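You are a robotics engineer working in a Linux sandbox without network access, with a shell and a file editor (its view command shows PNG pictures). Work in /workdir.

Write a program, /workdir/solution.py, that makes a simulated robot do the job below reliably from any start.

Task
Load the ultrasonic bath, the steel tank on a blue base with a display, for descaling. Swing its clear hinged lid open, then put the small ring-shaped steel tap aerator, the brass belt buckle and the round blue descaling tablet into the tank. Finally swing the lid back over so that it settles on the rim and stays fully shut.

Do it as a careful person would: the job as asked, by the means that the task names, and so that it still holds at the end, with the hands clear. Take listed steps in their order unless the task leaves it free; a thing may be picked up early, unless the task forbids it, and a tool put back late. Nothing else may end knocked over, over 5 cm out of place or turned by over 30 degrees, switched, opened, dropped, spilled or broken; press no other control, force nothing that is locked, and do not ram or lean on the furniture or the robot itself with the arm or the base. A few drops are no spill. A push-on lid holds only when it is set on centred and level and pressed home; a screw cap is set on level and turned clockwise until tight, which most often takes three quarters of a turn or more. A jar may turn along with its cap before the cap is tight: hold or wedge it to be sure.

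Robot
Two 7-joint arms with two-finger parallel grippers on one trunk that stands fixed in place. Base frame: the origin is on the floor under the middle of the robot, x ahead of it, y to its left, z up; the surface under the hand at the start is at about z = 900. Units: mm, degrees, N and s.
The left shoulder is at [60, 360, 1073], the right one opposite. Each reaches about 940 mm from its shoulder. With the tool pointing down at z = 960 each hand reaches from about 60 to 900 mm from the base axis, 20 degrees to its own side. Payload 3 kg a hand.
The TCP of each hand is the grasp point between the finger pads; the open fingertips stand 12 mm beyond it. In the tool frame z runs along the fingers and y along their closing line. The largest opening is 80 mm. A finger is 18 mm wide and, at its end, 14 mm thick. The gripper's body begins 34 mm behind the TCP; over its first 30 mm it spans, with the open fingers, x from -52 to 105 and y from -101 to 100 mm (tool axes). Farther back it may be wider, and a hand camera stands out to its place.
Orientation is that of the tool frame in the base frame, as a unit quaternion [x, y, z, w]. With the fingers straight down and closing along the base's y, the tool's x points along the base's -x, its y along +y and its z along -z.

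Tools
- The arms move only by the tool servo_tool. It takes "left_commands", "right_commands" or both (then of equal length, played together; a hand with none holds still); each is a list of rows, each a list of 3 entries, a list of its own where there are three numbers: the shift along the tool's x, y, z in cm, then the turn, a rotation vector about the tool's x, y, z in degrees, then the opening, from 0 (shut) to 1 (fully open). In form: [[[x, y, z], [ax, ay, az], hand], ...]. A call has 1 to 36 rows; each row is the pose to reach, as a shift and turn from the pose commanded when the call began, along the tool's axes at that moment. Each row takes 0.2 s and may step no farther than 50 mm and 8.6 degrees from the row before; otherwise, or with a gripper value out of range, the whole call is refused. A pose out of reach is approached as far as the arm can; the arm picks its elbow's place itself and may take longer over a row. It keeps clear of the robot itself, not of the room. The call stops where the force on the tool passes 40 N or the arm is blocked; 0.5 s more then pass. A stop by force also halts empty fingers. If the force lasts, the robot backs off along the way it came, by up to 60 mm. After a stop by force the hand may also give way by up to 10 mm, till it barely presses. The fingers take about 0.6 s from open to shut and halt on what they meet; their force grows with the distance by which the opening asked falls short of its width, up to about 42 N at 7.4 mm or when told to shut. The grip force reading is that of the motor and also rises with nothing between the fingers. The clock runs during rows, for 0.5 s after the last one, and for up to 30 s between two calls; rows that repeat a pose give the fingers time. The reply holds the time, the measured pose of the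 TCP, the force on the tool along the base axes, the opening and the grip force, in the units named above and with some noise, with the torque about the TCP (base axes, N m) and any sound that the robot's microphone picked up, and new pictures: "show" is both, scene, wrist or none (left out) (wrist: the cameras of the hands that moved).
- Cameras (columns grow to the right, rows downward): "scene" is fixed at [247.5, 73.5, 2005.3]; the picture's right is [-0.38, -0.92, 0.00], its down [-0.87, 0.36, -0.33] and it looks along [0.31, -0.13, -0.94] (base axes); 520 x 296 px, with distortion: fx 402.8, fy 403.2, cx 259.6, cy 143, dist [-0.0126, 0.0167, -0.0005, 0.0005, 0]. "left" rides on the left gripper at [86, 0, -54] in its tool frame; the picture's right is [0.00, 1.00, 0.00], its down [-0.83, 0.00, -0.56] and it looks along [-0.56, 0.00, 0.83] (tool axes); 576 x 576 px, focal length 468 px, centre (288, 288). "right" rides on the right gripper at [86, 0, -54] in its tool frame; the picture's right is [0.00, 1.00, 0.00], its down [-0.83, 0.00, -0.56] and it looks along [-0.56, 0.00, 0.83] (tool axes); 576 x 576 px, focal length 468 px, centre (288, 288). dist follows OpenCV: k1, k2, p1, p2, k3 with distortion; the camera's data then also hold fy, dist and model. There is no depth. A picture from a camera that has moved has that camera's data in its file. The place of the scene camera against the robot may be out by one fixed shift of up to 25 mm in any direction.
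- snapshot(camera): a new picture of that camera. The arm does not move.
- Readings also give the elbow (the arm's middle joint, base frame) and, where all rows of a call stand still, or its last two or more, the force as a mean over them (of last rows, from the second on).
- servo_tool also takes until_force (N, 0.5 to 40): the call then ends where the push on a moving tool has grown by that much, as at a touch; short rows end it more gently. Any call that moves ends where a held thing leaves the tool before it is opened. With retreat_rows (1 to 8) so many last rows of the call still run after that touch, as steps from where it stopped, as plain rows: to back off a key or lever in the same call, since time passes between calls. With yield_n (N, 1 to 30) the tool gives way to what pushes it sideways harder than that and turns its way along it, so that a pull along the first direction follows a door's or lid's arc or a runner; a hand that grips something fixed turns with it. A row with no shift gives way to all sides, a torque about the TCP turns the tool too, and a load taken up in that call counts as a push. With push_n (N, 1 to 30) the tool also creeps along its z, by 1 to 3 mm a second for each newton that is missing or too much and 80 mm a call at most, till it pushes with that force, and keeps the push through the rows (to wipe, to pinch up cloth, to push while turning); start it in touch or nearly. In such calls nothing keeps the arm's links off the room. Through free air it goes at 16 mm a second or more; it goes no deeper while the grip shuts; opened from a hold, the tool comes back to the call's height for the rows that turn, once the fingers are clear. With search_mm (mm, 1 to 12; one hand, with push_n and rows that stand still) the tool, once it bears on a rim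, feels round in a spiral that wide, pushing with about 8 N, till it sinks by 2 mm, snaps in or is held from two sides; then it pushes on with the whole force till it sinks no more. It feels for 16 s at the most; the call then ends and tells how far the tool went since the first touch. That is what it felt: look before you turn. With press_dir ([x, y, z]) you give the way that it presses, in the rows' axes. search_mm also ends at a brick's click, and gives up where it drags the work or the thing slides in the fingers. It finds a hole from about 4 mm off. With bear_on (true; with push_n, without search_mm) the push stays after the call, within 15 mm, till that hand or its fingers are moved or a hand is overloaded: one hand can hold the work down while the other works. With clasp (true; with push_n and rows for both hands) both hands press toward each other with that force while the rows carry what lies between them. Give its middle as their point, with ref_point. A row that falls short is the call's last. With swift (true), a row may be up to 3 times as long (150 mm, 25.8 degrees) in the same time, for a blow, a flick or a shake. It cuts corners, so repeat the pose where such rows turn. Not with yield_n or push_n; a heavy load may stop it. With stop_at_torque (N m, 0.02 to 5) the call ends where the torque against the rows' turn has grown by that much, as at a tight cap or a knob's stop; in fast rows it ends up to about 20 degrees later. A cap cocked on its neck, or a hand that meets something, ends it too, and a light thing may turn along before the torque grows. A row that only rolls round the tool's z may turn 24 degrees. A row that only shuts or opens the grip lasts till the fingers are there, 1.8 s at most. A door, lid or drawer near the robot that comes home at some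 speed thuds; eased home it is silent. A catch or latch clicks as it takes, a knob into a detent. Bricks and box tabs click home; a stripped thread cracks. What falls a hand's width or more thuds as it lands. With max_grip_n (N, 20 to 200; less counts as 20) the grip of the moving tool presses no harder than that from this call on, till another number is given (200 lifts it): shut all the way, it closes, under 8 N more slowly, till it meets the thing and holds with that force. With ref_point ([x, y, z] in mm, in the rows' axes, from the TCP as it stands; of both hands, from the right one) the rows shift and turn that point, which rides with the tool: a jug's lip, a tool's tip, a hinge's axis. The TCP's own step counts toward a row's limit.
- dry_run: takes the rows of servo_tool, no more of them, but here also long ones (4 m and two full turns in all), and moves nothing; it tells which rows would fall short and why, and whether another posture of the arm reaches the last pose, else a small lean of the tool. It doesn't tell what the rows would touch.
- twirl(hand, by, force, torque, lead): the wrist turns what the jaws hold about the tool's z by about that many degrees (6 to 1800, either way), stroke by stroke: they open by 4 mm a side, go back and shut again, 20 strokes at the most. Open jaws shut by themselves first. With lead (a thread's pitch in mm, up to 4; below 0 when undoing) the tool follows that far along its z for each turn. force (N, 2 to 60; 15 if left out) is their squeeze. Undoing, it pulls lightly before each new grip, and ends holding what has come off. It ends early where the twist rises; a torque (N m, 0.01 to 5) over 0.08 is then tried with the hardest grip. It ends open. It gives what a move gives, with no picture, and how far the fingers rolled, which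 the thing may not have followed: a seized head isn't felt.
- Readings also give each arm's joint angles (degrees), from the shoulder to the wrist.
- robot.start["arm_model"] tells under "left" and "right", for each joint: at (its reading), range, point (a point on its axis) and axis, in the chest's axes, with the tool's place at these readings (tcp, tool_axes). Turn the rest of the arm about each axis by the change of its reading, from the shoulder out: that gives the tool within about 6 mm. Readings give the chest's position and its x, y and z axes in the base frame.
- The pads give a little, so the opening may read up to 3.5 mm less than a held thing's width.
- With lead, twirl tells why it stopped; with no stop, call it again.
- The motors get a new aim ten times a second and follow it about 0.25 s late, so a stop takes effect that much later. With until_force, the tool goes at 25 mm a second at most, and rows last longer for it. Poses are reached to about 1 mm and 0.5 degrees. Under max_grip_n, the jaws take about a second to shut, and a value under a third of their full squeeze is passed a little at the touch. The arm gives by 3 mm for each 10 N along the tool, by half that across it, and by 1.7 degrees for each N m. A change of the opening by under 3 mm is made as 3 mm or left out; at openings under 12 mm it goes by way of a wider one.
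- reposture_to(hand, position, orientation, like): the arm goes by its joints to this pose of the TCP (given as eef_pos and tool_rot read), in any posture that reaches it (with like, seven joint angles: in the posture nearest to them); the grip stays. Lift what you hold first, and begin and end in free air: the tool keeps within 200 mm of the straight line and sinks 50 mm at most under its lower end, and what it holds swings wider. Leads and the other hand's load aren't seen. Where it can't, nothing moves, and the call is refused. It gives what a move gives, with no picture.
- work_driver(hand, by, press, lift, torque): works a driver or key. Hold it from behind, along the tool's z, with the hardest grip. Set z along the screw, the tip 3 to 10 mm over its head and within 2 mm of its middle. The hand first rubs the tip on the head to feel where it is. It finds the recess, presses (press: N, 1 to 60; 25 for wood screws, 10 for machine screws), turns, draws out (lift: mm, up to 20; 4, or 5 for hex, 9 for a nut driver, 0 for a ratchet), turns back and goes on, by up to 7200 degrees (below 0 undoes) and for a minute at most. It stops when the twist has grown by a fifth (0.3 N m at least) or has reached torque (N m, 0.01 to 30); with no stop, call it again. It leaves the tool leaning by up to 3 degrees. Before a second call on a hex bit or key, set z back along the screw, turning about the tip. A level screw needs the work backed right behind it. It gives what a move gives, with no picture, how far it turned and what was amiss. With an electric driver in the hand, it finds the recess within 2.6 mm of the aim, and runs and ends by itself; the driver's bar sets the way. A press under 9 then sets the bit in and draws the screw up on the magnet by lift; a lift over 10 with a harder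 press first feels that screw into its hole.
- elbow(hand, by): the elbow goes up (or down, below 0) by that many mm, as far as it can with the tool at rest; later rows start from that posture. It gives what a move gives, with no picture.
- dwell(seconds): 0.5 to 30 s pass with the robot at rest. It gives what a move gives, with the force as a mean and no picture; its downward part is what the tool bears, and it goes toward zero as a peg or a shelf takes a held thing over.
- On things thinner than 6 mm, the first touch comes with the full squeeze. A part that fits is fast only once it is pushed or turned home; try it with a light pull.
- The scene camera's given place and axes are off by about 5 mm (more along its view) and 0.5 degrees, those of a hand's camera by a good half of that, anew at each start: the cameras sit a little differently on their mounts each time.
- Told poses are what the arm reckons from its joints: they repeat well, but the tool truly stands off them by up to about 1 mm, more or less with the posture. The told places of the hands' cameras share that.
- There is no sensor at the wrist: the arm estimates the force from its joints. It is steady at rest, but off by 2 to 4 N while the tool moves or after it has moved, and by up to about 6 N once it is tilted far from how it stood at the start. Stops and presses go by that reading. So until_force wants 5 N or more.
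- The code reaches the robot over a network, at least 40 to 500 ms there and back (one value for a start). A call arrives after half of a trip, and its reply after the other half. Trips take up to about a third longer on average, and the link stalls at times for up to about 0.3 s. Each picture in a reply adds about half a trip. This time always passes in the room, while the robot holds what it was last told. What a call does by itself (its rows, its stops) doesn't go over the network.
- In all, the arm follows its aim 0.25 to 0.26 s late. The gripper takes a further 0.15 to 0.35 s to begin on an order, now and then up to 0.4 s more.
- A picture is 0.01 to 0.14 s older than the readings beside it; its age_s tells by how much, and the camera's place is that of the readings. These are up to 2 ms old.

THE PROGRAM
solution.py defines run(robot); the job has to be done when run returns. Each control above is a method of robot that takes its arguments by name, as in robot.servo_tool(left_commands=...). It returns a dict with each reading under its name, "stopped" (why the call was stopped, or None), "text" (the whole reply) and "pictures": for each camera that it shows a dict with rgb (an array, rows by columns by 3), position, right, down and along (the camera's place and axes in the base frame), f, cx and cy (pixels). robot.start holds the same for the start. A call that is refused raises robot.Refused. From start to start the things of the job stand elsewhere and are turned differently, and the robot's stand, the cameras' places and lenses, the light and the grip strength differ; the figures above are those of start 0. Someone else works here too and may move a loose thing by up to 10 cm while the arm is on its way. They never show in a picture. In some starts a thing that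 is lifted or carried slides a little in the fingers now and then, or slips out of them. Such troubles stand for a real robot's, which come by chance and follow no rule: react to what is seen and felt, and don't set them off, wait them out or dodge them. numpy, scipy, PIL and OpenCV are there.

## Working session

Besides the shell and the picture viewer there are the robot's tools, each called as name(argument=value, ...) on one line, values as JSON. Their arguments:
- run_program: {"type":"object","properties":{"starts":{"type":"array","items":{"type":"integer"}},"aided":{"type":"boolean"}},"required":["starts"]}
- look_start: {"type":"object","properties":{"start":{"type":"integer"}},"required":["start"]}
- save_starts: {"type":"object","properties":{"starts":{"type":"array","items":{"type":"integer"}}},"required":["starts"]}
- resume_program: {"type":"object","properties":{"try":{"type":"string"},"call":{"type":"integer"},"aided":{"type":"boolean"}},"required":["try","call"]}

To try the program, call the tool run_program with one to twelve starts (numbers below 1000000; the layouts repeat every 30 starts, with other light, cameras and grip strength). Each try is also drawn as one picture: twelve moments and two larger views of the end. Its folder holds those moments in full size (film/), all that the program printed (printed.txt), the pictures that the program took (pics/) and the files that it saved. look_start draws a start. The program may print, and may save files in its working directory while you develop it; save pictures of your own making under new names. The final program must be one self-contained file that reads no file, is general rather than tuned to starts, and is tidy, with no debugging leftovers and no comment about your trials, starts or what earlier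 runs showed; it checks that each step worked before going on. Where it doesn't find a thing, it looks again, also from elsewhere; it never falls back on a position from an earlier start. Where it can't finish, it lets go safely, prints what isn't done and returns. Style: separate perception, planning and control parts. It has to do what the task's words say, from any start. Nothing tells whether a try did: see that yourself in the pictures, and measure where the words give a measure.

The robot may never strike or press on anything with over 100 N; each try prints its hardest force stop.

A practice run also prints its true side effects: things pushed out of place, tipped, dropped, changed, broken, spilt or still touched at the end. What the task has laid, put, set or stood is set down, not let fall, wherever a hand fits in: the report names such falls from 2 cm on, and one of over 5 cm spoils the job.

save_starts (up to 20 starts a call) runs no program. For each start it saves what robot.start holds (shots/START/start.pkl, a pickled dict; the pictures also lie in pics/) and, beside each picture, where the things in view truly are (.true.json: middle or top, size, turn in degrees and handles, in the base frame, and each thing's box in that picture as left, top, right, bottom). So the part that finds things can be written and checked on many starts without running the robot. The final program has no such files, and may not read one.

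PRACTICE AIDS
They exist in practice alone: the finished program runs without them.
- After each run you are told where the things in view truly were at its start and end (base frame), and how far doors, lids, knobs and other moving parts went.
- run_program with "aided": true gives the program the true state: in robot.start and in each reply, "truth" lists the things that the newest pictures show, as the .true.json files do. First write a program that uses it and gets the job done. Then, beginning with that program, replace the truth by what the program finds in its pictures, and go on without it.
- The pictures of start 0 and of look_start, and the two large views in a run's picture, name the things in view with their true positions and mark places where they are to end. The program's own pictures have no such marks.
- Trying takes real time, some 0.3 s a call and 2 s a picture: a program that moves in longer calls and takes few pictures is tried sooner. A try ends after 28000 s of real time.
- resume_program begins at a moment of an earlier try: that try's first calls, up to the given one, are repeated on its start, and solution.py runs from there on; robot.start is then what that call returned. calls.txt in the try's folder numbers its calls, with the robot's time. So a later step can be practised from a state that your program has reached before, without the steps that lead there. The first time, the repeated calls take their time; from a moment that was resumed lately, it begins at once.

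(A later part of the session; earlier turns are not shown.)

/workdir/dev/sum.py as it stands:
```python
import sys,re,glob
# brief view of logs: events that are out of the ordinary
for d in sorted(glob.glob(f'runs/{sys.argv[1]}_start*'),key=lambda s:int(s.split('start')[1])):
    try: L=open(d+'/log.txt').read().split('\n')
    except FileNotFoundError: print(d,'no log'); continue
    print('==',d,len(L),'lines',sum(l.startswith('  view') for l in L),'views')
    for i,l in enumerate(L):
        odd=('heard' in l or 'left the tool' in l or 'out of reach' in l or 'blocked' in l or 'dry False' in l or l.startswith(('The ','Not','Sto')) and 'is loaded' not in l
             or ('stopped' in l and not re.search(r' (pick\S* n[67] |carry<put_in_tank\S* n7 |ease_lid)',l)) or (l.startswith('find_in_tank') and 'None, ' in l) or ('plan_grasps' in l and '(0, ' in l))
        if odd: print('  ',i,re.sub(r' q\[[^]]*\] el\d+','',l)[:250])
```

run_program(starts=[5,4,10,14], aided=true)

```text
start 5: the program ran to its end; ended at 283 s after 132 calls; force stops 0; side effects: none; picture: runs/009_start5/film.png
truly, at the start (base frame, mm): ultrasonic bath lid middle [795.0, -20.0, 1041.0], turned to -0.0 degrees (shut 0.0, open 105.0); tap aerator middle [585.0, 92.0, 908.0], turned 170.0 degrees; ultrasonic bath top [800.0, -20.0, 954.0], turned -90.0 degrees; brass belt buckle middle [604.0, 9.0, 904.0], turned -46.0 degrees; descaling tablet middle [533.0, -333.0, 908.0], turned 86.0 degrees; sponge middle [600.0, 250.0, 916.0]
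truly, at the end (base frame, mm): ultrasonic bath lid middle [796.0, -22.0, 1041.0], turned to -0.0 degrees (shut 0.0, open 105.0); tap aerator middle [797.0, -88.0, 962.0], turned 149.0 degrees; brass belt buckle middle [604.0, 9.0, 904.0], turned -46.0 degrees; descaling tablet middle [788.0, 19.0, 962.0], turned 78.0 degrees; nail brush middle [560.0, 460.0, 917.0], turned -75.0 degrees; battery tester button middle [626.0, -434.0, 927.0], slid to -0.0 (shut 0.0, open 3.0); battery charger refresh button middle [625.0, -300.0, 925.0], slid to -0.0 (shut 0.0, open 3.0); sponge middle [600.0, 250.0, 916.0]; battery tester middle [660.0, -460.0, 919.0], turned -90.0 degrees; wind-up torch crank middle [617.0, -658.0, 966.0], turned to 0.0 degrees (shut 0.0, open 360.0)
truly, parts that move: ultrasonic bath lid turns from 0 (shut) to 105 (open) degrees: -0 at the start, -0 to 102.1 on the way, -0 at the end; battery tester button slides from 0 (shut) to 3 (open) mm: -0 at the start, -0 to -0 on the way, -0 at the end; battery charger refresh button slides from 0 (shut) to 3 (open) mm: -0 at the start, -0 to -0 on the way, -0 at the end; wind-up torch crank turns from 0 (shut) to 360 (open) degrees: 0 at the start, 0 to 0 on the way, 0 at the end; ultrasonic bath start button slides from 0 (shut) to 3 (open) mm: -0 at the start, -0 to -0 on the way, -0 at the end; ultrasonic bath time button slides from 0 (shut) to 3 (open) mm: -0 at the start, -0 to -0 on the way, -0 at the end; left top drawer slides from 0 (shut) to 380 (open) mm: 0 at the start, 0 to 0 on the way, 0 at the end; crank washer crank turns from 0 (shut) to 360 (open) degrees: 0 at the start, 0 to 0 on the way, 0 at the end
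Not done: put in the belt buckle.

start 4: the program ran to its end; ended at 269 s after 116 calls; force stops 0; side effects: none; picture: runs/009_start4/film.png
truly, at the start (base frame, mm): ultrasonic bath lid middle [695.0, 80.0, 1041.0], turned to -0.0 degrees (shut 0.0, open 105.0); tap aerator middle [522.0, 263.0, 908.0], turned 66.0 degrees; ultrasonic bath top [700.0, 80.0, 954.0], turned -90.0 degrees; brass belt buckle middle [599.0, 266.0, 904.0], turned -31.0 degrees; descaling tablet middle [363.0, -162.0, 908.0], turned 7.0 degrees
truly, at the end (base frame, mm): ultrasonic bath lid middle [695.0, 77.0, 1041.0], turned to -0.0 degrees (shut 0.0, open 105.0); tap aerator middle [674.0, 135.0, 962.0], turned -18.0 degrees; ultrasonic bath top [700.0, 77.0, 954.0], turned -91.0 degrees; brass belt buckle middle [682.0, 29.0, 958.0], turned -91.0 degrees; descaling tablet middle [702.0, 109.0, 962.0], turned 0.0 degrees; wind-up torch crank middle [518.0, -558.0, 966.0], turned to 0.0 degrees (shut 0.0, open 360.0); sponge middle [500.0, 350.0, 916.0]; battery tester button middle [526.0, -334.0, 927.0], slid to -0.0 (shut 0.0, open 3.0); wind-up torch switch switch middle [559.0, -501.0, 941.0], turned to -0.0 degrees (shut 0.0, open 20.0); nail brush middle [460.0, 560.0, 917.0], turned -75.0 degrees; battery tester middle [560.0, -360.0, 919.0], turned -90.0 degrees; wind-up torch middle [551.0, -535.0, 920.0], turned -104.0 degrees; battery charger refresh button middle [525.0, -200.0, 925.0], slid to -0.0 (shut 0.0, open 3.0); battery charger middle [580.0, -200.0, 918.0], turned -90.0 degrees; yellow sponge middle [640.0, 560.0, 916.0]; ultrasonic bath time button middle [602.0, 148.0, 946.0], slid to -0.0 (shut 0.0, open 3.0)
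truly, parts that move: ultrasonic bath lid turns from 0 (shut) to 105 (open) degrees: -0 at the start, -0 to 101.6 on the way, -0 at the end; ultrasonic bath time button slides from 0 (shut) to 3 (open) mm: -0 at the start, -0 to -0 on the way, -0 at the end; battery charger refresh button slides from 0 (shut) to 3 (open) mm: -0 at the start, -0 to -0 on the way, -0 at the end; battery tester button slides from 0 (shut) to 3 (open) mm: -0 at the start, -0 to -0 on the way, -0 at the end; wind-up torch switch switch turns from 0 (shut) to 20 (open) degrees: -0 at the start, -0 to -0 on the way, -0 at the end; ultrasonic bath start button slides from 0 (shut) to 3 (open) mm: -0 at the start, -0 to -0 on the way, -0 at the end; tea towel holder bottom arm turns from 0 (shut) to 80 (open) degrees: 8 at the start, 8 to 8 on the way, 8 at the end; tea towel holder second arm turns from 0 (shut) to 80 (open) degrees: 13 at the start, 13 to 13 on the way, 13 at the end
The bath is loaded and its lid is shut.

start 10: the program ran to its end; ended at 267 s after 116 calls; force stops 0; side effects: none; picture: runs/009_start10/film.png
truly, at the start (base frame, mm): ultrasonic bath lid middle [695.0, -20.0, 1041.0], turned to -0.0 degrees (shut 0.0, open 105.0); tap aerator middle [416.0, 170.0, 908.0], turned 135.0 degrees; ultrasonic bath top [700.0, -20.0, 954.0], turned -90.0 degrees; brass belt buckle middle [311.0, -137.0, 904.0], turned -90.0 degrees; descaling tablet middle [476.0, -290.0, 908.0], turned -82.0 degrees; battery charger refresh button middle [525.0, -300.0, 925.0], slid to -0.0 (shut 0.0, open 3.0)
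truly, at the end (base frame, mm): ultrasonic bath lid middle [689.0, -19.0, 1041.0], turned to -0.0 degrees (shut 0.0, open 105.0); tap aerator middle [669.0, 38.0, 962.0], turned -134.0 degrees; ultrasonic bath top [694.0, -19.0, 954.0], turned -89.0 degrees; brass belt buckle middle [682.0, -67.0, 958.0], turned 179.0 degrees; descaling tablet middle [695.0, 15.0, 962.0], turned -81.0 degrees; nail brush middle [460.0, 460.0, 917.0], turned -75.0 degrees; battery tester button middle [526.0, -434.0, 927.0], slid to -0.0 (shut 0.0, open 3.0); battery charger refresh button middle [525.0, -300.0, 925.0], slid to -0.0 (shut 0.0, open 3.0); battery tester middle [560.0, -460.0, 919.0], turned -90.0 degrees; sponge middle [500.0, 250.0, 916.0]; battery charger middle [580.0, -300.0, 918.0], turned -90.0 degrees; wind-up torch crank middle [517.0, -658.0, 966.0], turned to 0.0 degrees (shut 0.0, open 360.0); wind-up torch switch switch middle [559.0, -601.0, 941.0], turned to -0.0 degrees (shut 0.0, open 20.0); yellow sponge middle [640.0, 460.0, 916.0]; wind-up torch middle [551.0, -635.0, 920.0], turned -104.0 degrees
truly, parts that move: ultrasonic bath lid turns from 0 (shut) to 105 (open) degrees: -0 at the start, -0 to 101.4 on the way, -0 at the end; battery charger refresh button slides from 0 (shut) to 3 (open) mm: -0 at the start, -0 to -0 on the way, -0 at the end; ultrasonic bath start button slides from 0 (shut) to 3 (open) mm: -0 at the start, -0 to -0 on the way, -0 at the end; ultrasonic bath time button slides from 0 (shut) to 3 (open) mm: -0 at the start, -0 to -0 on the way, -0 at the end; tea towel holder bottom arm turns from 0 (shut) to 80 (open) degrees: 8 at the start, 8 to 8 on the way, 8 at the end; crank washer crank turns from 0 (shut) to 360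 (open) degrees: 0 at the start, 0 to 0 on the way, 0 at the end; battery tester button slides from 0 (shut) to 3 (open) mm: -0 at the start, -0 to -0 on the way, -0 at the end; wind-up torch crank turns from 0 (shut) to 360 (open) degrees: 0 at the start, 0 to 0 on the way, 0 at the end
The bath is loaded and its lid is shut.

start 14: the program ran to its end; ended at 248 s after 119 calls; force stops 0; side effects: none; picture: runs/009_start14/film.png
truly, at the start (base frame, mm): ultrasonic bath lid middle [745.0, 30.0, 1041.0], turned to -0.0 degrees (shut 0.0, open 105.0); tap aerator middle [617.0, 214.0, 908.0], turned -38.0 degrees; ultrasonic bath top [750.0, 30.0, 954.0], turned -90.0 degrees; brass belt buckle middle [578.0, 63.0, 904.0], turned -86.0 degrees; descaling tablet middle [463.0, -104.0, 908.0], turned 117.0 degrees
truly, at the end (base frame, mm): ultrasonic bath lid middle [747.0, 30.0, 1041.0], turned to -0.0 degrees (shut 0.0, open 105.0); tap aerator middle [726.0, 85.0, 962.0], turned -103.0 degrees; ultrasonic bath top [752.0, 30.0, 954.0], turned -90.0 degrees; brass belt buckle middle [734.0, -15.0, 958.0], turned -84.0 degrees; descaling tablet middle [758.0, 71.0, 962.0], turned 44.0 degrees; nail brush middle [510.0, 510.0, 917.0], turned -75.0 degrees; battery tester button middle [576.0, -384.0, 927.0], slid to -0.0 (shut 0.0, open 3.0); sponge middle [550.0, 300.0, 916.0]; wind-up torch crank middle [568.0, -608.0, 966.0], turned to 0.0 degrees (shut 0.0, open 360.0); battery tester middle [610.0, -410.0, 919.0], turned -90.0 degrees; battery charger refresh button middle [575.0, -250.0, 925.0], slid to -0.0 (shut 0.0, open 3.0); wind-up torch switch switch middle [609.0, -551.0, 941.0], turned to -0.0 degrees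 (shut 0.0, open 20.0); wind-up torch middle [601.0, -585.0, 920.0], turned -104.0 degrees; battery charger middle [630.0, -250.0, 918.0], turned -90.0 degrees
truly, parts that move: ultrasonic bath lid turns from 0 (shut) to 105 (open) degrees: -0 at the start, -0 to 101.4 on the way, -0 at the end; battery charger refresh button slides from 0 (shut) to 3 (open) mm: -0 at the start, -0 to -0 on the way, -0 at the end; battery tester button slides from 0 (shut) to 3 (open) mm: -0 at the start, -0 to -0 on the way, -0 at the end; ultrasonic bath time button slides from 0 (shut) to 3 (open) mm: -0 at the start, -0 to -0 on the way, -0 at the end; ultrasonic bath start button slides from 0 (shut) to 3 (open) mm: -0 at the start, -0 to -0 on the way, -0 at the end; crank washer crank turns from 0 (shut) to 360 (open) degrees: 0 at the start, 0 to 0 on the way, 0 at the end; wind-up torch crank turns from 0 (shut) to 360 (open) degrees: 0 at the start, 0 to 0 on the way, 0 at the end; wind-up torch switch switch turns from 0 (shut) to 20 (open) degrees: -0 at the start, -0 to -0 on the way, -0 at the end
The belt buckle slipped out of the fingers.
The bath is loaded and its lid is shut.
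```

```bash
cd /workdir && python dev/sum.py 009; echo; grep -n -A14 "belt buckle', \[" runs/009_start5/log.txt | sed 's/ F\[[^]]*\]//; s/<[a-z_<]*//' | cut -c1-200 | head -60; for s in 10 4 14 5; do echo == $s; grep -E "tab|ease|measure_lid|find_bath" runs/009_start$s/log.txt | grep -v "tablet" | sed 's/<[a-z_<]*//' | cut -c1-150 | tail -$([ $s = 10 ] && echo 30 || echo 9); done
```

```text
== runs/009_start4 157 lines 22 views
== runs/009_start5 185 lines 27 views
   54   dry False [783.8 -70.1 982.1] [ -1.   6. -24.]
   55   dry False [776.5  26.  992.7] [-1. 12. 21.]
   56   dry False [784.  -58.1 985.2] [ -1.   6. -18.]
   57   dry False [794.6  31.7 991.3] [-1. 20. 27.]
   58   dry False [785.5  25.9 993.2] [-1. 20. 24.]
   59   dry False [765.7 -75.8 985.2] [ -1.  -0. -24.]
   60   dry False [776.3  20.  995. ] [-1. 12. 15.]
   61   dry False [794.6  31.7 993.2] [-1. 20. 24.]
   62   dry False [774.8 -69.9 987.1] [ -1.   6. -21.]
   83 plan_grasps (0.0s): (0, [])
   88 plan_grasps (0.0s): (0, [])
   93 plan_grasps (0.0s): (0, [])
   98 plan_grasps (0.0s): (0, [])
   103 plan_grasps (0.0s): (0, [])
   108 plan_grasps (0.0s): (0, [])
   115 find_in_tank (0.2s): ('belt buckle', None, ([604.0, 9.0, 904.0], -46.0, 0))
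   121 find_in_tank (0.2s): ('belt buckle', None, ([604.0, 9.0, 904.0], -46.0, 0))
   144   dry False [785.1  26.8 980. ] [-1. -0. 24.]
   145   dry False [785.1  20.8 982. ] [-1. -0. 21.]
   146   dry False [803.1  20.6 984.6] [-1.  6. 21.]
   147   dry False [794.   14.7 985.2] [-1.  6. 18.]
   177   t273 r ease_lid_down<move_tab<swing_lid n15 [ 711.5  -20.9 1044.1] [-0. 45. -0.] F[-0.7, 0.8, 1.7] w60.0 ['heard: thud', "stopped in row 14 (right hand): the force on the tool changed by as much as was asked; the commanded pose now lies on the row'
   184 Not done: put in the belt buckle.
== runs/009_start10 159 lines 23 views
   152   t259 r set_fingers<move_tab<swing_lid n3 [ 610.   -20.7 1063.2] [ 1. 45.  0.] F[-1.0, 0.7, -2.5] w80.0 ['heard: thud']
== runs/009_start14 163 lines 23 views
   89   t139 l carry<put_in_tank<load n6 [735.1 -12.9 982.6] [ -0.   0. -21.] F[-0.6, 1.1, 1.6] w26.7 ['stopped in row 4 (left hand): the held thing left the tool; the commanded pose is now the measured one']
   91 The belt buckle slipped out of the fingers.
   123   dry False [755.1  58.9 985.7] [-0. -0. 15.]
   156   t241 l set_fingers<move_tab<swing_lid n3 [ 663.2   30.8 1063. ] [-0. 45. -0.] F[-2.0, 1.4, 0.1] w79.9 ['heard: thud']

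77:find_on_counter (2.1s): ('belt buckle', ['[605.5   8.5 900. ] yaw133 0.72'], ([604.0, 9.0, 904.0], -46.0, 0))
78:find_on_counter (2.0s): ('belt buckle', ['[604.5  10.  900. ] yaw136 0.66'], ([604.0, 9.0, 904.0], -46.0, 0))
79:find_on_counter (2.1s): ('belt buckle', ['[606.5  10.  900. ] yaw133 0.73', '[ 685.5 -446.5  900. ] yaw100 0.55'], ([604.0, 9.0, 904.0], -46.0, 0))
80-  t122 l park n15 [ 390.7  400.6 1251.7] [-0. -0.  0.] w79.7 q[  6 -40  -8 128  -6  92  -1] el1368 
81-  t126 r look_from n13 [ 531.4   10.  1119.4] [-0. -0. -0.] w79.9 q[ 12   8  28 102  -4  71  41] el1375 
82-  view 11
83:find_on_counter (0.4s): ('belt buckle', ['[605.5  10.5 900. ] yaw131 0.72'], ([604.0, 9.0, 904.0], -46.0, 0))
84-plan_grasps (0.0s): (0, [])
85-  t130 r park n13 [ 390.3 -400.1 1249.3] [ 0.  0. -0.] w79.9 q[ -2 -40  -3 129  -2  91  -5] el1368 
86-  t133 l look_from n12 [ 531.2    9.9 1120.4] [ 0.  0. -0.] w79.7 q[ 18   5  19 105  -2  70  38] el1381 
87-  view 12
88:find_on_counter (0.4s): ('belt buckle', ['[606.   8. 900.] yaw135 0.70'], ([604.0, 9.0, 904.0], -46.0, 0))
89-plan_grasps (0.0s): (0, [])
90-  t137 l park n12 [ 389.3  399.7 1251.4] [-0. -0. -0.] w79.7 q[  4 -40  -7 128  -5  92  -2] el1367 
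91-  t141 r look_from n13 [ 530.9    8.8 1121. ] [ 0. -0.  0.] w79.9 q[ 12   8  28 102  -4  71  41] el1376 
92-  view 13
93:find_on_counter (0.4s): ('belt buckle', ['[605.5  10.5 900. ] yaw131 0.72'], ([604.0, 9.0, 904.0], -46.0, 0))
94-plan_grasps (0.0s): (0, [])
95-  t145 r park n13 [ 390.  -400.3 1250.3] [ 0.  0. -0.] w79.9 q[ -2 -40  -3 129  -2  91  -5] el1368 
96-  t148 l look_from n12 [ 530.8   10.7 1117.9] [ 0. -0.  0.] w79.7 q[ 17   5  21 105  -2  70  38] el1380 
97-  view 14
98:find_on_counter (0.4s): ('belt buckle', ['[606.   8. 900.] yaw134 0.71'], ([604.0, 9.0, 904.0], -46.0, 0))
99-plan_grasps (0.0s): (0, [])
100-  t153 l park n12 [ 389.3  400.1 1250.5] [-0. -0.  0.] w79.7 q[  4 -40  -8 129  -5  91  -1] el1367 
101-  t156 r look_from n13 [ 531.5    7.5 1119.7] [ 0.  0. -0.] w79.9 q[ 11   8  28 102  -4  71  41] el1376 
102-  view 15
103:find_on_counter (0.4s): ('belt buckle', ['[605.5   8.5 900. ] yaw135 0.73'], ([604.0, 9.0, 904.0], -46.0, 0))
104-plan_grasps (0.0s): (0, [])
105-  t160 r park n13 [ 388.5 -399.6 1249.5] [-0. -0.  0.] w79.9 q[ -4 -40  -2 129  -1  91  -5] el1368 
106-  t163 l look_from n12 [ 532.3    8.6 1119.5] [-0. -0.  0.] w79.7 q[ 17   6  20 104  -2  70  38] el1379 
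107-  view 16
108:find_on_counter (0.4s): ('belt buckle', ['[605.5   8.5 900. ] yaw134 0.71'], ([604.0, 9.0, 904.0], -46.0, 0))
109-plan_grasps (0.0s): (0, [])
110-  t168 l park n12 [ 387.6  400.5 1248. ] [ 0. -0. -0.] w79.7 q[  4 -41  -8 129  -5  91  -1] el1366 
111-  t172 r look_from n15 [ 749.8  -32.9 1133.8] [84.  0. -5.] w79.9 q[ 20  44  12  46 -11  87 -55] el1246 
112-  view 17
113-  t173 r withdraw n2 [ 749.8  -32.8 1134.1] [84.  0. -5.] w79.9 q[ 20  44  12  46 -11  87 -55] el1246 
114-  t177 r withdraw n15 [ 730.7  -33.  1120.2] [ 0. -0.  0.] w79.9 q[25 42  2 49 -1 89 26] el1253 
115-find_in_tank (0.1s): ('tap aerator', '[797.1 -87.4 954. ] yaw0 0.66', ([796.0, -88.0, 962.0], 149.0, 0))
116-find_in_tank (0.2s): ('belt buckle', None, ([604.0, 9.0, 904.0], -46.0, 0))
117-  t181 r look_from n14 [ 751.1   -8.7 1134.6] [-86.   1.  10.] w79.9 q[ 34  42 -11  51   3  79 112] el1256 
118-  view 18
119-  t182 r withdraw n2 [ 751.    -8.9 1134.6] [-86.   1.  10.] w79.9 q[ 34  42 -11  51   3  79 112] el1256 
120-  t186 r withdraw n15 [ 730.7   -9.3 1119. ] [ 0.  5. -0.] w79.9 q[27 39  2 55 -4 81 29] el1266 
121-find_in_tank (0.1s): ('tap aerator', '[796.1 -88.4 954. ] yaw0 0.69', ([796.0, -88.0, 962.0], 149.0, 0))
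122-find_in_tank (0.2s): ('belt buckle', None, ([604.0, 9.0, 904.0], -46.0, 0))
== 10
find_bath (0.7s): (array([698.6, -18. ,   0.3]), [776.0, -20.0, 1046.0])
find_bath (0.1s): (array([700.2, -19.1,   0.6]), [776.0, -20.0, 1046.0])
find_bath (0.1s): (array([699.7, -19.4,   0.4]), [776.0, -20.0, 1046.0])
measure_lid (0.1s): (0.25, -0.0)
  t13 r face_tab n8 [ 545.8  -20.3 1107.1] [ 0. 45.  0.] F[0.3, 1.1, 0.5] w80.0 q[ 14  -6  23 130 -55  28  81] el1395 
measure_lid (0.3s): (0.25, -0.0)
  t16 r move_tab n5 [ 588.9  -20.5 1065.3] [ 0. 45.  0.] F[-1.0, 2.0, -2.2] w80.0 q[ 12   4  22 124 -66  26  88] el1383 
  t18 r move_tab n8 [ 609.9  -19.8 1043.1] [ 0. 45.  0.] F[-1.4, 0.5, -1.3] w80.0 q[ 12   9  20 121 -71  26  91] el1373 
  t21 r set_fingers n3 [ 609.8  -19.8 1043.2] [ 1. 45. -1.] F[0.0, 2.0, -1.5] w60.1 q[ 12   9  21 121 -71  27  90] el1373 
  t28 r move_tab n34 [ 804.5  -18.5 1209.8] [ 1. 50. -0.] F[-2.1, 1.2, 1.3] w60.1 q[ 12  30  19  75 -49  39  54] el1310 
  t30 r set_fingers n3 [ 805.8  -18.6 1208.6] [ 0. 50.  0.] F[-1.6, 2.1, -1.2] w80.0 q[ 12  30  20  75 -49  38  54] el1309 
  t32 r face_tab n5 [ 735.4  -18.7 1266.8] [ 1. 50. -0.] F[-0.4, 0.8, 0.8] w80.0 q[ 11  16  21  87 -45  40  54] el1356 
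measure_lid (0.2s): (102.25, 101.3)
find_bath (0.1s): (array([700.8, -20.5,   0.5]), [776.0, -19.0, 1046.0])
find_bath (0.1s): (array([700.2, -19.1,   0.8]), [776.0, -19.0, 1046.0])
find_bath (0.1s): (array([700. , -18.6,   0.8]), [776.0, -19.0, 1046.0])
find_bath (0.1s): (array([700.2, -17.7,   0.8]), [776.0, -19.0, 1046.0])
measure_lid (0.1s): (None, 101.4)
find_bath (0.1s): (array([699.7, -18.7,   0.9]), [776.0, -19.0, 1046.0])
measure_lid (0.2s): (105.5, 101.4)
  t242 r face_tab n11 [ 746.1  -19.1 1263.7] [ 1. 50. -0.] F[-0.6, 1.8, -3.4] w79.6 q[ -3  21  40  84 -54  45  57] el1346 
measure_lid (0.2s): (102.5, 101.4)
  t244 r move_tab n4 [ 784.1  -16.8 1227.9] [ 1. 50.  0.] F[1.7, 3.2, -1.8] w79.6 q[  0  28  37  78 -58  43  58] el1320 
  t246 r move_tab n7 [ 806.7  -16.9 1208.8] [ 1. 50.  0.] F[0.6, 2.6, -1.2] w79.6 q[  2  33  35  74 -60  42  57] el1301 
  t249 r set_fingers n3 [ 806.9  -17.2 1209. ] [ 2. 50. -1.] F[0.6, 2.0, -1.4] w60.1 q[  2  33  35  74 -60  43  57] el1301 
  t256 r ease_lid_down n32 [ 610.7  -18.8 1063.8] [ 1. 46. -0.] F[1.1, 2.0, -0.2] w60.1 q[ -1   8  35 121 -70  28  88] el1376 
  t258 r ease_lid_down n15 [ 610.1  -19.6 1063.6] [ 1. 45. -0.] F[0.6, 1.5, -2.0] w60.1 q[ -1   8  35 121 -69  28  87] el1376 ["stopped in row 3 (righ
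  t259 r set_fingers n3 [ 610.   -20.7 1063.2] [ 1. 45.  0.] F[-1.0, 0.7, -2.5] w80.0 q[ -2   8  35 121 -69  27  87] el1376 ['heard: thud']
  t261 r face_tab n5 [ 547.4  -21.3 1127.5] [ 1. 45.  0.] F[-0.4, 1.4, -1.8] w80.0 q[  0  -9  36 130 -48  27  74] el1395 
measure_lid (0.3s): (-0.5, -0.0)
== 4
measure_lid (0.2s): (102.5, 101.6)
  t244 l move_tab n4 [ 783.    76.2 1228.4] [-1. 50.  0.] F[2.1, -1.4, -2.6] w80.0 q[-16  26  49  86 -61  40  57] el1334 
  t246 l move_tab n8 [ 805.4   77.4 1208.7] [-1. 50.  0.] F[-0.4, -2.8, -1.6] w80.0 q[-13  30  46  82 -63  40  57] el1317 
  t248 l set_fingers n3 [ 805.7   77.5 1208.6] [-0. 50.  0.] F[-0.2, -2.5, -0.8] w59.8 q[-13  30  46  82 -64  40  58] el1317 
  t256 l ease_lid_down n32 [ 609.4   78.2 1062.9] [-1. 46.  0.] F[0.1, -0.5, 0.8] w60.1 q[-25   4  52 127 -72  22  87] el1385 
  t259 l ease_lid_down n15 [ 608.9   78.4 1043.3] [-1. 45.  0.] F[2.1, -1.5, -0.3] w60.1 q[-24   6  51 127 -76  22  91] el1381 ["stopped in row 15 (le
  t261 l set_fingers n3 [ 608.9   78.4 1043.3] [-1. 45.  0.] F[2.4, -1.2, -0.8] w80.0 q[-24   6  51 127 -76  22  91] el1381 
  t263 l face_tab n5 [ 545.7   78.6 1108. ] [-0. 45. -0.] F[0.7, -0.3, 0.1] w80.0 q[-14 -16  43 139 -40  16  66] el1393 
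measure_lid (0.2s): (0.0, -0.0)
== 14
measure_lid (0.2s): (101.5, 101.4)
  t227 l move_tab n4 [ 833.1   30.3 1228.8] [-0. 50. -0.] F[-1.8, 0.5, -1.2] w79.9 q[ 19  33  10  66 -39  40  45] el1292 
  t229 l move_tab n7 [ 854.6   29.4 1209.4] [-0. 50. -0.] F[-2.7, 0.9, -0.8] w79.9 q[ 19  39   9  60 -38  40  44] el1268 
  t231 l set_fingers n3 [ 854.6   29.3 1209.5] [-0. 50. -0.] F[-2.6, 0.9, -0.8] w60.1 q[ 19  39   9  60 -38  40  44] el1268 
  t238 l ease_lid_down n32 [ 661.6   30.  1062.3] [-0. 46.  0.] F[-3.8, 2.1, 1.4] w60.1 q[ 25  13   4 114 -64  23  82] el1363 
  t239 l ease_lid_down n15 [ 662.1   30.1 1062.8] [-0. 45. -0.] F[-1.6, 1.9, -0.3] w60.1 q[ 25  13   4 114 -62  23  80] el1363 ["stopped in row 3 (lef
  t241 l set_fingers n3 [ 663.2   30.8 1063. ] [-0. 45. -0.] F[-2.0, 1.4, 0.1] w79.9 q[ 25  13   4 114 -61  23  80] el1363 ['heard: thud']
  t242 l face_tab n5 [ 597.8   31.2 1127. ] [-0. 45. -0.] F[-1.4, 1.4, -0.6] w79.9 q[ 26  -1   7 123 -54  28  75] el1390 
measure_lid (0.3s): (0.25, -0.0)
== 5
measure_lid (0.4s): (101.75, 102.1)
  t258 r move_tab n4 [ 876.5  -22.7 1217.4] [-1. 74. -0.] F[-2.8, 1.4, 2.1] w80.1 q[ 32  42 -17  61 -64  18  80] el1255 
  t260 r move_tab n8 [ 906.3  -22.8 1208.4] [-0. 74. -1.] F[-1.8, 3.8, 1.4] w80.1 q[ 27  51 -11  48 -56  21  69] el1210 
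  t263 r set_fingers n3 [ 906.2  -22.2 1208.6] [-1. 74.  1.] F[-1.1, 3.7, 2.5] w59.8 q[ 27  51 -11  48 -56  21  69] el1210 
  t270 r ease_lid_down n32 [ 711.7  -21.3 1062.9] [-0. 47.  0.] F[-3.8, 2.0, 2.3] w59.8 q[ 36  20  -9 105 -57  21  77] el1341 
  t273 r ease_lid_down n15 [ 711.5  -20.9 1044.1] [-0. 45. -0.] F[-0.7, 0.8, 1.7] w60.0 q[ 35  22  -8 105 -54  21  75] el1336 ['heard: thud', "stopped
  t275 r set_fingers n3 [ 711.6  -20.8 1044.2] [-0. 45. -0.] F[-0.3, 1.1, 0.5] w80.1 q[ 34  22  -8 105 -53  21  74] el1336 
  t277 r face_tab n5 [ 647.4  -19.8 1108.7] [-1. 45.  0.] F[-2.5, 1.9, 0.1] w80.1 q[ 37   8  -6 114 -53  27  74] el1374 
measure_lid (0.2s): (0.25, -0.0)
```

```bash
cd /workdir; wc -l src/*.py; cat src/a_head.py src/d_plan.py
```

```text
  174 src/a_head.py
  173 src/b_perc1.py
  125 src/c_perc2.py
  175 src/d_plan.py
   94 src/e_ctrl.py
  286 src/f_job.py
 1027 total
"""Load the ultrasonic bath: open its lid, put three things in, and shut the lid again.

Parts: geometry (the known shapes), perception (pictures to places), planning (places to
hand poses), control (poses to motions) and the job that strings them together.
Units are mm, degrees and N, in the robot's base frame unless stated otherwise.
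"""
import contextlib
import itertools
import math
from dataclasses import dataclass

import cv2
import numpy as np
from scipy.spatial.transform import Rotation


# ======================================================================================
# Geometry
# ======================================================================================

COUNTER_Z = 900.0
SIDES = {'left': 1.0, 'right': -1.0}
UP = np.array([0.0, 0.0, 1.0])
TOOL_DOWN = np.diag([-1.0, 1.0, -1.0])

# The hand, in its tool frame. The camera's axes are its right, down and viewing directions.
FULL_OPENING = 80.0
TIP_BEYOND_TCP = 12.0
CAMERA_PLACE = np.array([86.0, 0.0, -54.0])
CAMERA_AXES = np.array([[0.0, 1.0, 0.0], [-0.827, 0.0, -0.562], [-0.562, 0.0, 0.827]])
PAD_OUTLINE = np.array([
    (9.1, 49.5, -6.4), (8.9, 49.5, 7.7), (8.6, 49.5, 9.3), (6.3, 40.3, 11.0),
    (2.3, 40.3, 11.7), (2.0, 40.3, 9.7), (-2.0, 40.0, 11.0), (-5.5, 40.0, 10.7),
    (-7.7, 40.0, 8.3), (-8.4, 40.0, 5.0), (-4.8, 40.0, 0.5), (-8.8, 40.3, 0.5),
    (-8.7, 40.3, -6.0), (-8.8, 48.6, -6.3), (8.7, 48.6, -6.1)])

# The bath, in its own frame: origin on the counter under the tank's middle, x to the hinge.
TANK_FLOOR, TANK_RIM = 54.0, 136.0
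TANK_INSIDE, TANK_OUTSIDE, TANK_CORNER = (66.0, 92.0), (70.0, 96.0), 21.0
BASE_MIDDLE, BASE_HALF, BASE_TOP = (-14.0, 0.0), (100.0, 105.0), 50.0
PANEL_X, PANEL_Z = -97.0, 46.0
HINGE = np.array([76.0, 0.0, 146.0])
OPEN_LID_MIDDLE, OPEN_LID_HALF, OPEN_LID_TOP = (98.0, 0.0), (30.0, 103.0), 320.0
LID_STOP = 105.0

# The tab on the lid's front edge, from the hinge with the lid shut.
TAB_WIDTH = 60.0
TAB_GRIP = np.array([-165.0, 0.0, -4.0])
TAB_CORNERS = np.array(list(itertools.product((-173.0, -146.0), (-29.5, 29.5), (-7.0, -0.5))))


def turn(axis, degrees):
    return Rotation.from_euler(axis, degrees, degrees=True).as_matrix()


def tool_axes(yaw=0.0, tilt=0.0, roll=0.0):
    """A tool pointing down, its fingers rolled to the left, tilted ahead, then yawed."""
    return turn('z', yaw) @ turn('y', -tilt) @ turn('x', roll) @ TOOL_DOWN


def grid(*axes):
    return np.stack(np.meshgrid(*axes, indexing='ij'), -1).reshape(-1, len(axes))


def outline_points(corners, spacing=1.0):
    """Points along a closed polygon, and the direction of the polygon at each."""
    corners, points, directions = np.asarray(corners, float), [], []
    for a, b in zip(corners, np.roll(corners, -1, 0)):
        count = max(1, round(np.linalg.norm(b - a) / spacing))
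        points += [a + (b - a) * (k + 0.5) / count for k in range(count)]
        directions += [(b - a) / np.linalg.norm(b - a)] * count
    return np.array(points), np.array(directions)


def circle(radius):
    angles = np.radians(np.arange(0, 360, 10))
    return radius * np.column_stack([np.cos(angles), np.sin(angles)])


def at_height(points, z):
    points = np.asarray(points, float)[..., :2]
    return np.concatenate([points, np.full(points.shape[:-1] + (1,), z)], -1)


@dataclass
class Pose:
    position: np.ndarray
    axes: np.ndarray

    def at_height(self, z):
        return Pose(at_height(self.position, z), self.axes)

    def backed(self, distance):
        return Pose(self.position - distance * self.axes[:, 2], self.axes)


@dataclass
class Bath:
    x: float
    y: float
    yaw: float

    @property
    def origin(self):
        return np.array([self.x, self.y, COUNTER_Z])

    def to_base(self, points):
        return np.asarray(points, float) @ turn('z', self.yaw).T + self.origin

    def to_own(self, points):
        return (np.asarray(points, float) - self.origin) @ turn('z', self.yaw)

    def on_lid(self, points, angle):
        """Points given from the hinge with the lid shut, in the base frame at this lid angle."""
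        return self.to_base(HINGE + np.asarray(points) @ turn('y', angle).T)

    def lid_angle(self, tab):
        """The lid's angle when its tab is gripped at this place."""
        x, _, z = self.to_own(tab) - HINGE
        return math.degrees(math.atan2(z, -x) - math.atan2(TAB_GRIP[2], -TAB_GRIP[0]))


@dataclass(eq=False)
class Kind:
    """What one of the things looks like from above, and how it is gripped."""
    name: str
    footprint: np.ndarray   # polygon round the whole thing
    height: float
    lines: list             # points and directions of each line that shows as an edge
    lines_z: float
    line_blur: float
    blue: bool
    yaws: range             # the turns that look different
    width: float
    tip_gap: float          # fingertips over the counter while gripping

    @property
    def radius(self):
        return float(np.linalg.norm(self.footprint, axis=1).max())


def quarter_circles(radius):
    return list(zip(*(np.array_split(a, 4) for a in outline_points(circle(radius)))))


def bars(*ends):
    return [outline_points(pair, 2.0) for pair in ends]


AERATOR = Kind(
    name='tap aerator', footprint=circle(12.0), height=16.0,
    lines=quarter_circles(11.2), lines_z=16.0, line_blur=1.0,
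    blue=False, yaws=range(1), width=24.0, tip_gap=4.0)
BUCKLE = Kind(
    name='belt buckle', footprint=np.array([(-25, -25), (25, -25), (25, 25), (-25, 25)]), height=10.0,
    lines=bars(*[[(-16, y), (16, y)] for y in (-22, 0, 22)], *[[(x, -18), (x, 18)] for x in (-20.5, 20.5)]),
    lines_z=4.0, line_blur=1.5,
    blue=False, yaws=range(0, 180, 10), width=48.0, tip_gap=0.0)
TABLET = Kind(
    name='descaling tablet', footprint=circle(19.0), height=16.0,
    lines=quarter_circles(18.5), lines_z=12.0, line_blur=1.0,
    blue=True, yaws=range(1), width=38.0, tip_gap=4.0)
KINDS = (AERATOR, BUCKLE, TABLET)


@dataclass
class Sighting:
    kind: Kind
    place: np.ndarray       # the middle of its foot
    yaw: float
    score: float

    def to_base(self, points, z=0.0):
        return self.place + at_height(points, z) @ turn('z', self.yaw).T


# ======================================================================================
# Planning
# ======================================================================================

SHOULDER = np.array([60.0, 360.0, 1073.0])
WRIST_BEHIND_TCP, WRIST_OFFSET, ARM_REACH = 207.0, 88.0, 710.0
TRAVEL_Z, HOVER_Z = 1120.0, 985.0
PORCH_X = -70.0         # in the bath's frame; short of it, a hand turns freely beside the open lid
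GRIP_PLAY, RELEASE_PLAY = 20.0, 8.0
TANK_SPOTS = {AERATOR: (-34, 52), BUCKLE: (-14, -40), TABLET: (4, 40)}

# Hand, place and tilt of the looks that cover the counter; the first three show most of it.
OVERVIEWS = (
    ('right', (430, -200, 1330), -12), ('left', (430, 170, 1330), -12), ('left', (460, 30, 1330), 3),
    ('left', (400, 60, 1250), -28), ('left', (600, 250, 1200), 0), ('left', (450, 430, 1280), -12),
    ('right', (400, -250, 1250), -28), ('right', (560, -220, 1250), 3), ('right', (450, -450, 1280), -12))


def box_points(low, high, spacing=5.0):
    axes = [np.linspace(a, b, math.ceil((b - a) / spacing) + 1) for a, b in zip(low, high)]
    points = grid(*axes)
    return points[((points == low) | (points == high)).any(1)]


def hand_points(opening):
    """Points over the hand and the wrist, in the tool frame."""
    gap = opening / 2
    finger = np.vstack([box_points((-9, gap, -12), (9, gap + 14, 8)), box_points((-6, gap, 8), (6, gap + 14, 12)),
                        box_points((-10, gap, -34), (10, gap + 26, -12))])
    camera = outline_points([(102, 0, -55), (115, 0, -74), (91, 0, -89), (32, 0, -100), (78, 0, -70)], 5.0)[0]
    return np.vstack([
        finger, finger * (1, -1, 1), camera + (0, 14, 0), camera, camera - (0, 14, 0),
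        box_points((-22, -101, -150), (22, 101, -34), 7.0), box_points((-52, -17, -88), (-22, 17, -44), 7.0),
        *(at_height(circle(48), z) for z in range(-210, -99, 22))])


def shoulder(hand):
    return SHOULDER * (1, SIDES[hand], 1)


def within_reach(hand, pose):
    way = pose.backed(WRIST_BEHIND_TCP).position - shoulder(hand)
    along = way @ pose.axes[:, 2]
    return math.hypot(along, math.sqrt(max(way @ way - along ** 2, 0)) - WRIST_OFFSET) <= ARM_REACH


def leaned_into_reach(hand, pose):
    """The pose with the wrist leaned back toward the robot as far as its reach calls for."""
    leaned = [Pose(pose.position, turn('y', -tilt) @ pose.axes) for tilt in range(0, 41, 5)]
    return next((p for p in leaned if within_reach(hand, p)), leaned[-1])


def hands_by_nearness(*places):
    return sorted(SIDES, key=lambda hand: sum(np.linalg.norm(p - shoulder(hand)) for p in places))


def room_below(points, bath, margin, contents=()):
    """How far these points can sink before one comes within the margin of the open bath."""
    own = bath.to_own(points)

    def over(middle, half, grow, corner=0.0):
        beyond = np.abs(own[:, :2] - middle) - half + corner
        return np.linalg.norm(beyond.clip(0), axis=1) + beyond.max(1).clip(max=0) - corner < grow

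    top = np.zeros(len(own))
    top[over(BASE_MIDDLE, BASE_HALF, margin)] = BASE_TOP + margin
    top[over((0, 0), TANK_OUTSIDE, margin, TANK_CORNER)] = TANK_RIM + margin / 2
    top[over((0, 0), TANK_INSIDE, -margin, TANK_CORNER)] = TANK_FLOOR
    top[over(OPEN_LID_MIDDLE, OPEN_LID_HALF, margin)] = OPEN_LID_TOP
    for thing in contents:
        above = np.linalg.norm(points[:, :2] - thing.place[:2], axis=1) < thing.kind.radius + margin
        top[above] = top[above].clip(TANK_FLOOR + thing.kind.height)
    return float((own[:, 2] - top).min())


def parked(hand):
    return Pose(np.array([390.0, 400.0 * SIDES[hand], 1250.0]), TOOL_DOWN)


def short_of_lid(bath, pose):
    """The pose at travelling height, drawn back to where the hand may turn."""
    x, y, _ = bath.to_own(pose.position)
    return Pose(at_height(bath.to_base((min(x, PORCH_X), y, 0)), TRAVEL_Z), pose.axes)


def look_at_thing(bath, place):
    return short_of_lid(bath, Pose(np.array([max(place[0] - 75, 270), place[1], 0]), TOOL_DOWN))


def looks_at_bath(bath):
    """A close look at the panel and the shut lid, and a wider one that takes in the open lid too."""
    return [Pose(bath.to_base((-145, 0, 240)), tool_axes(bath.yaw)),
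            Pose(bath.to_base((-200, 0, 400)), tool_axes(bath.yaw, 14))]


def look_into_tank(bath, side):
    """From one side, so that the front wall hides none of the floor."""
    return Pose(bath.to_base((-50, 12 * side, 235)), tool_axes(bath.yaw - 85 * side))


def tab_pose(bath, angle, open_tilt):
    """The hand that pinches the tab by its two ends, between which the tab can pivot."""
    tilt = 45.0 + (open_tilt - 45.0) * angle / LID_STOP
    return Pose(bath.on_lid(TAB_GRIP, angle), tool_axes(bath.yaw, tilt)).backed(1.0)


def tab_arc(bath, start, end, open_tilt, step):
    angles = np.linspace(start, end, math.ceil(abs(end - start) / step) + 1)
    return [tab_pose(bath, angle, open_tilt) for angle in angles]


def plan_lid(bath):
    """The hand for the lid, and the least tilt with which it reaches the tab all along its arc."""
    hand = hands_by_nearness(bath.origin)[0]
    for tilt in range(50, 86, 5):
        if all(within_reach(hand, pose) for pose in tab_arc(bath, 0.0, LID_STOP, tilt, 15.0)):
            break
    return hand, tilt


def plan_grasps(hand, thing, bath, clutter):
    """Poses for gripping the thing that keep clear of the bath; those over the least clutter first."""
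    kind = thing.kind
    shape = hand_points(kind.width + GRIP_PLAY)
    position = thing.place + (TIP_BEYOND_TCP + kind.tip_gap) * UP
    yaws = np.arange(-120, 121, 15) if len(kind.yaws) == 1 else thing.yaw + np.arange(-360, 271, 90)
    ranked = []
    for yaw, tilt in itertools.product(yaws[np.abs(yaws) <= 135], (0, -10, 10, -20, 20)):
        pose = Pose(position, tool_axes(yaw, tilt))
        points = position + shape @ pose.axes.T
        if not within_reach(hand, pose) or room_below(points, bath, 7.0) < -1.0:
            continue
        height, taken = points[:, 2] - COUNTER_Z, clutter.under(points)
        crowding = sum(weight * taken[height < limit].mean() for limit, weight in ((18, 100), (56, 25), (150, 5)))
        snug = room_below(points, bath, 15.0) < -1.0
        ranked.append((crowding + 3 * snug + 0.02 * abs(yaw) + 0.4 * abs(tilt), pose))
    return [pose for _, pose in sorted(ranked, key=lambda entry: entry[0])]


def alike(a, b):
    swing = Rotation.from_matrix(a.axes.T @ b.axes).magnitude()
    return np.linalg.norm(a.position - b.position) < 8.0 and swing < math.radians(35.0)


def plan_deposits(hand, kind, load, bath, contents):
    """Poses that bring the load (points in the tool frame) down onto a free part of the tank's floor.

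    The hand is wider than the tank, so it dips in rolled to one side. Best first."""
    shape = np.vstack([load, hand_points(kind.width + RELEASE_PLAY)])
    floor = COUNTER_Z + TANK_FLOOR
    ranked = []
    for x, y, roll, tilt, side in itertools.product(
            range(-34, 3, 9), range(30, 55, 6), range(15, 28, 3), (0, 6, 12, 20), (1, -1)):
        pose = Pose(bath.to_base((x, side * y, 0)), tool_axes(bath.yaw, tilt, side * roll))
        sunk = room_below(pose.position + shape @ pose.axes.T, bath, 3.0, contents)
        pose = pose.at_height(COUNTER_Z - sunk)
        if not within_reach(hand, pose):
            continue
        held = pose.position + load @ pose.axes.T
        gaps = [np.linalg.norm(held.mean(0)[:2] - other.place[:2]) - kind.radius - other.kind.radius
                for other in contents]
        fall = held.mean(0)[2] - kind.height / 2 - floor
        if fall < 45:
            astray = math.dist((x, side * y), TANK_SPOTS[kind])
            ranked.append((fall + sum(max(0, 8 - gap) for gap in gaps) + 0.1 * astray, pose))
    return [pose for _, pose in sorted(ranked, key=lambda entry: entry[0])]


def load_points(thing, grasp):
    """Points round the gripped thing, in the tool frame."""
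    rim = outline_points(thing.kind.footprint, 4.0)[0]
    points = np.vstack([thing.to_base(rim, z) for z in (0.0, thing.kind.height)])
    return (points - grasp.position) @ grasp.axes
```

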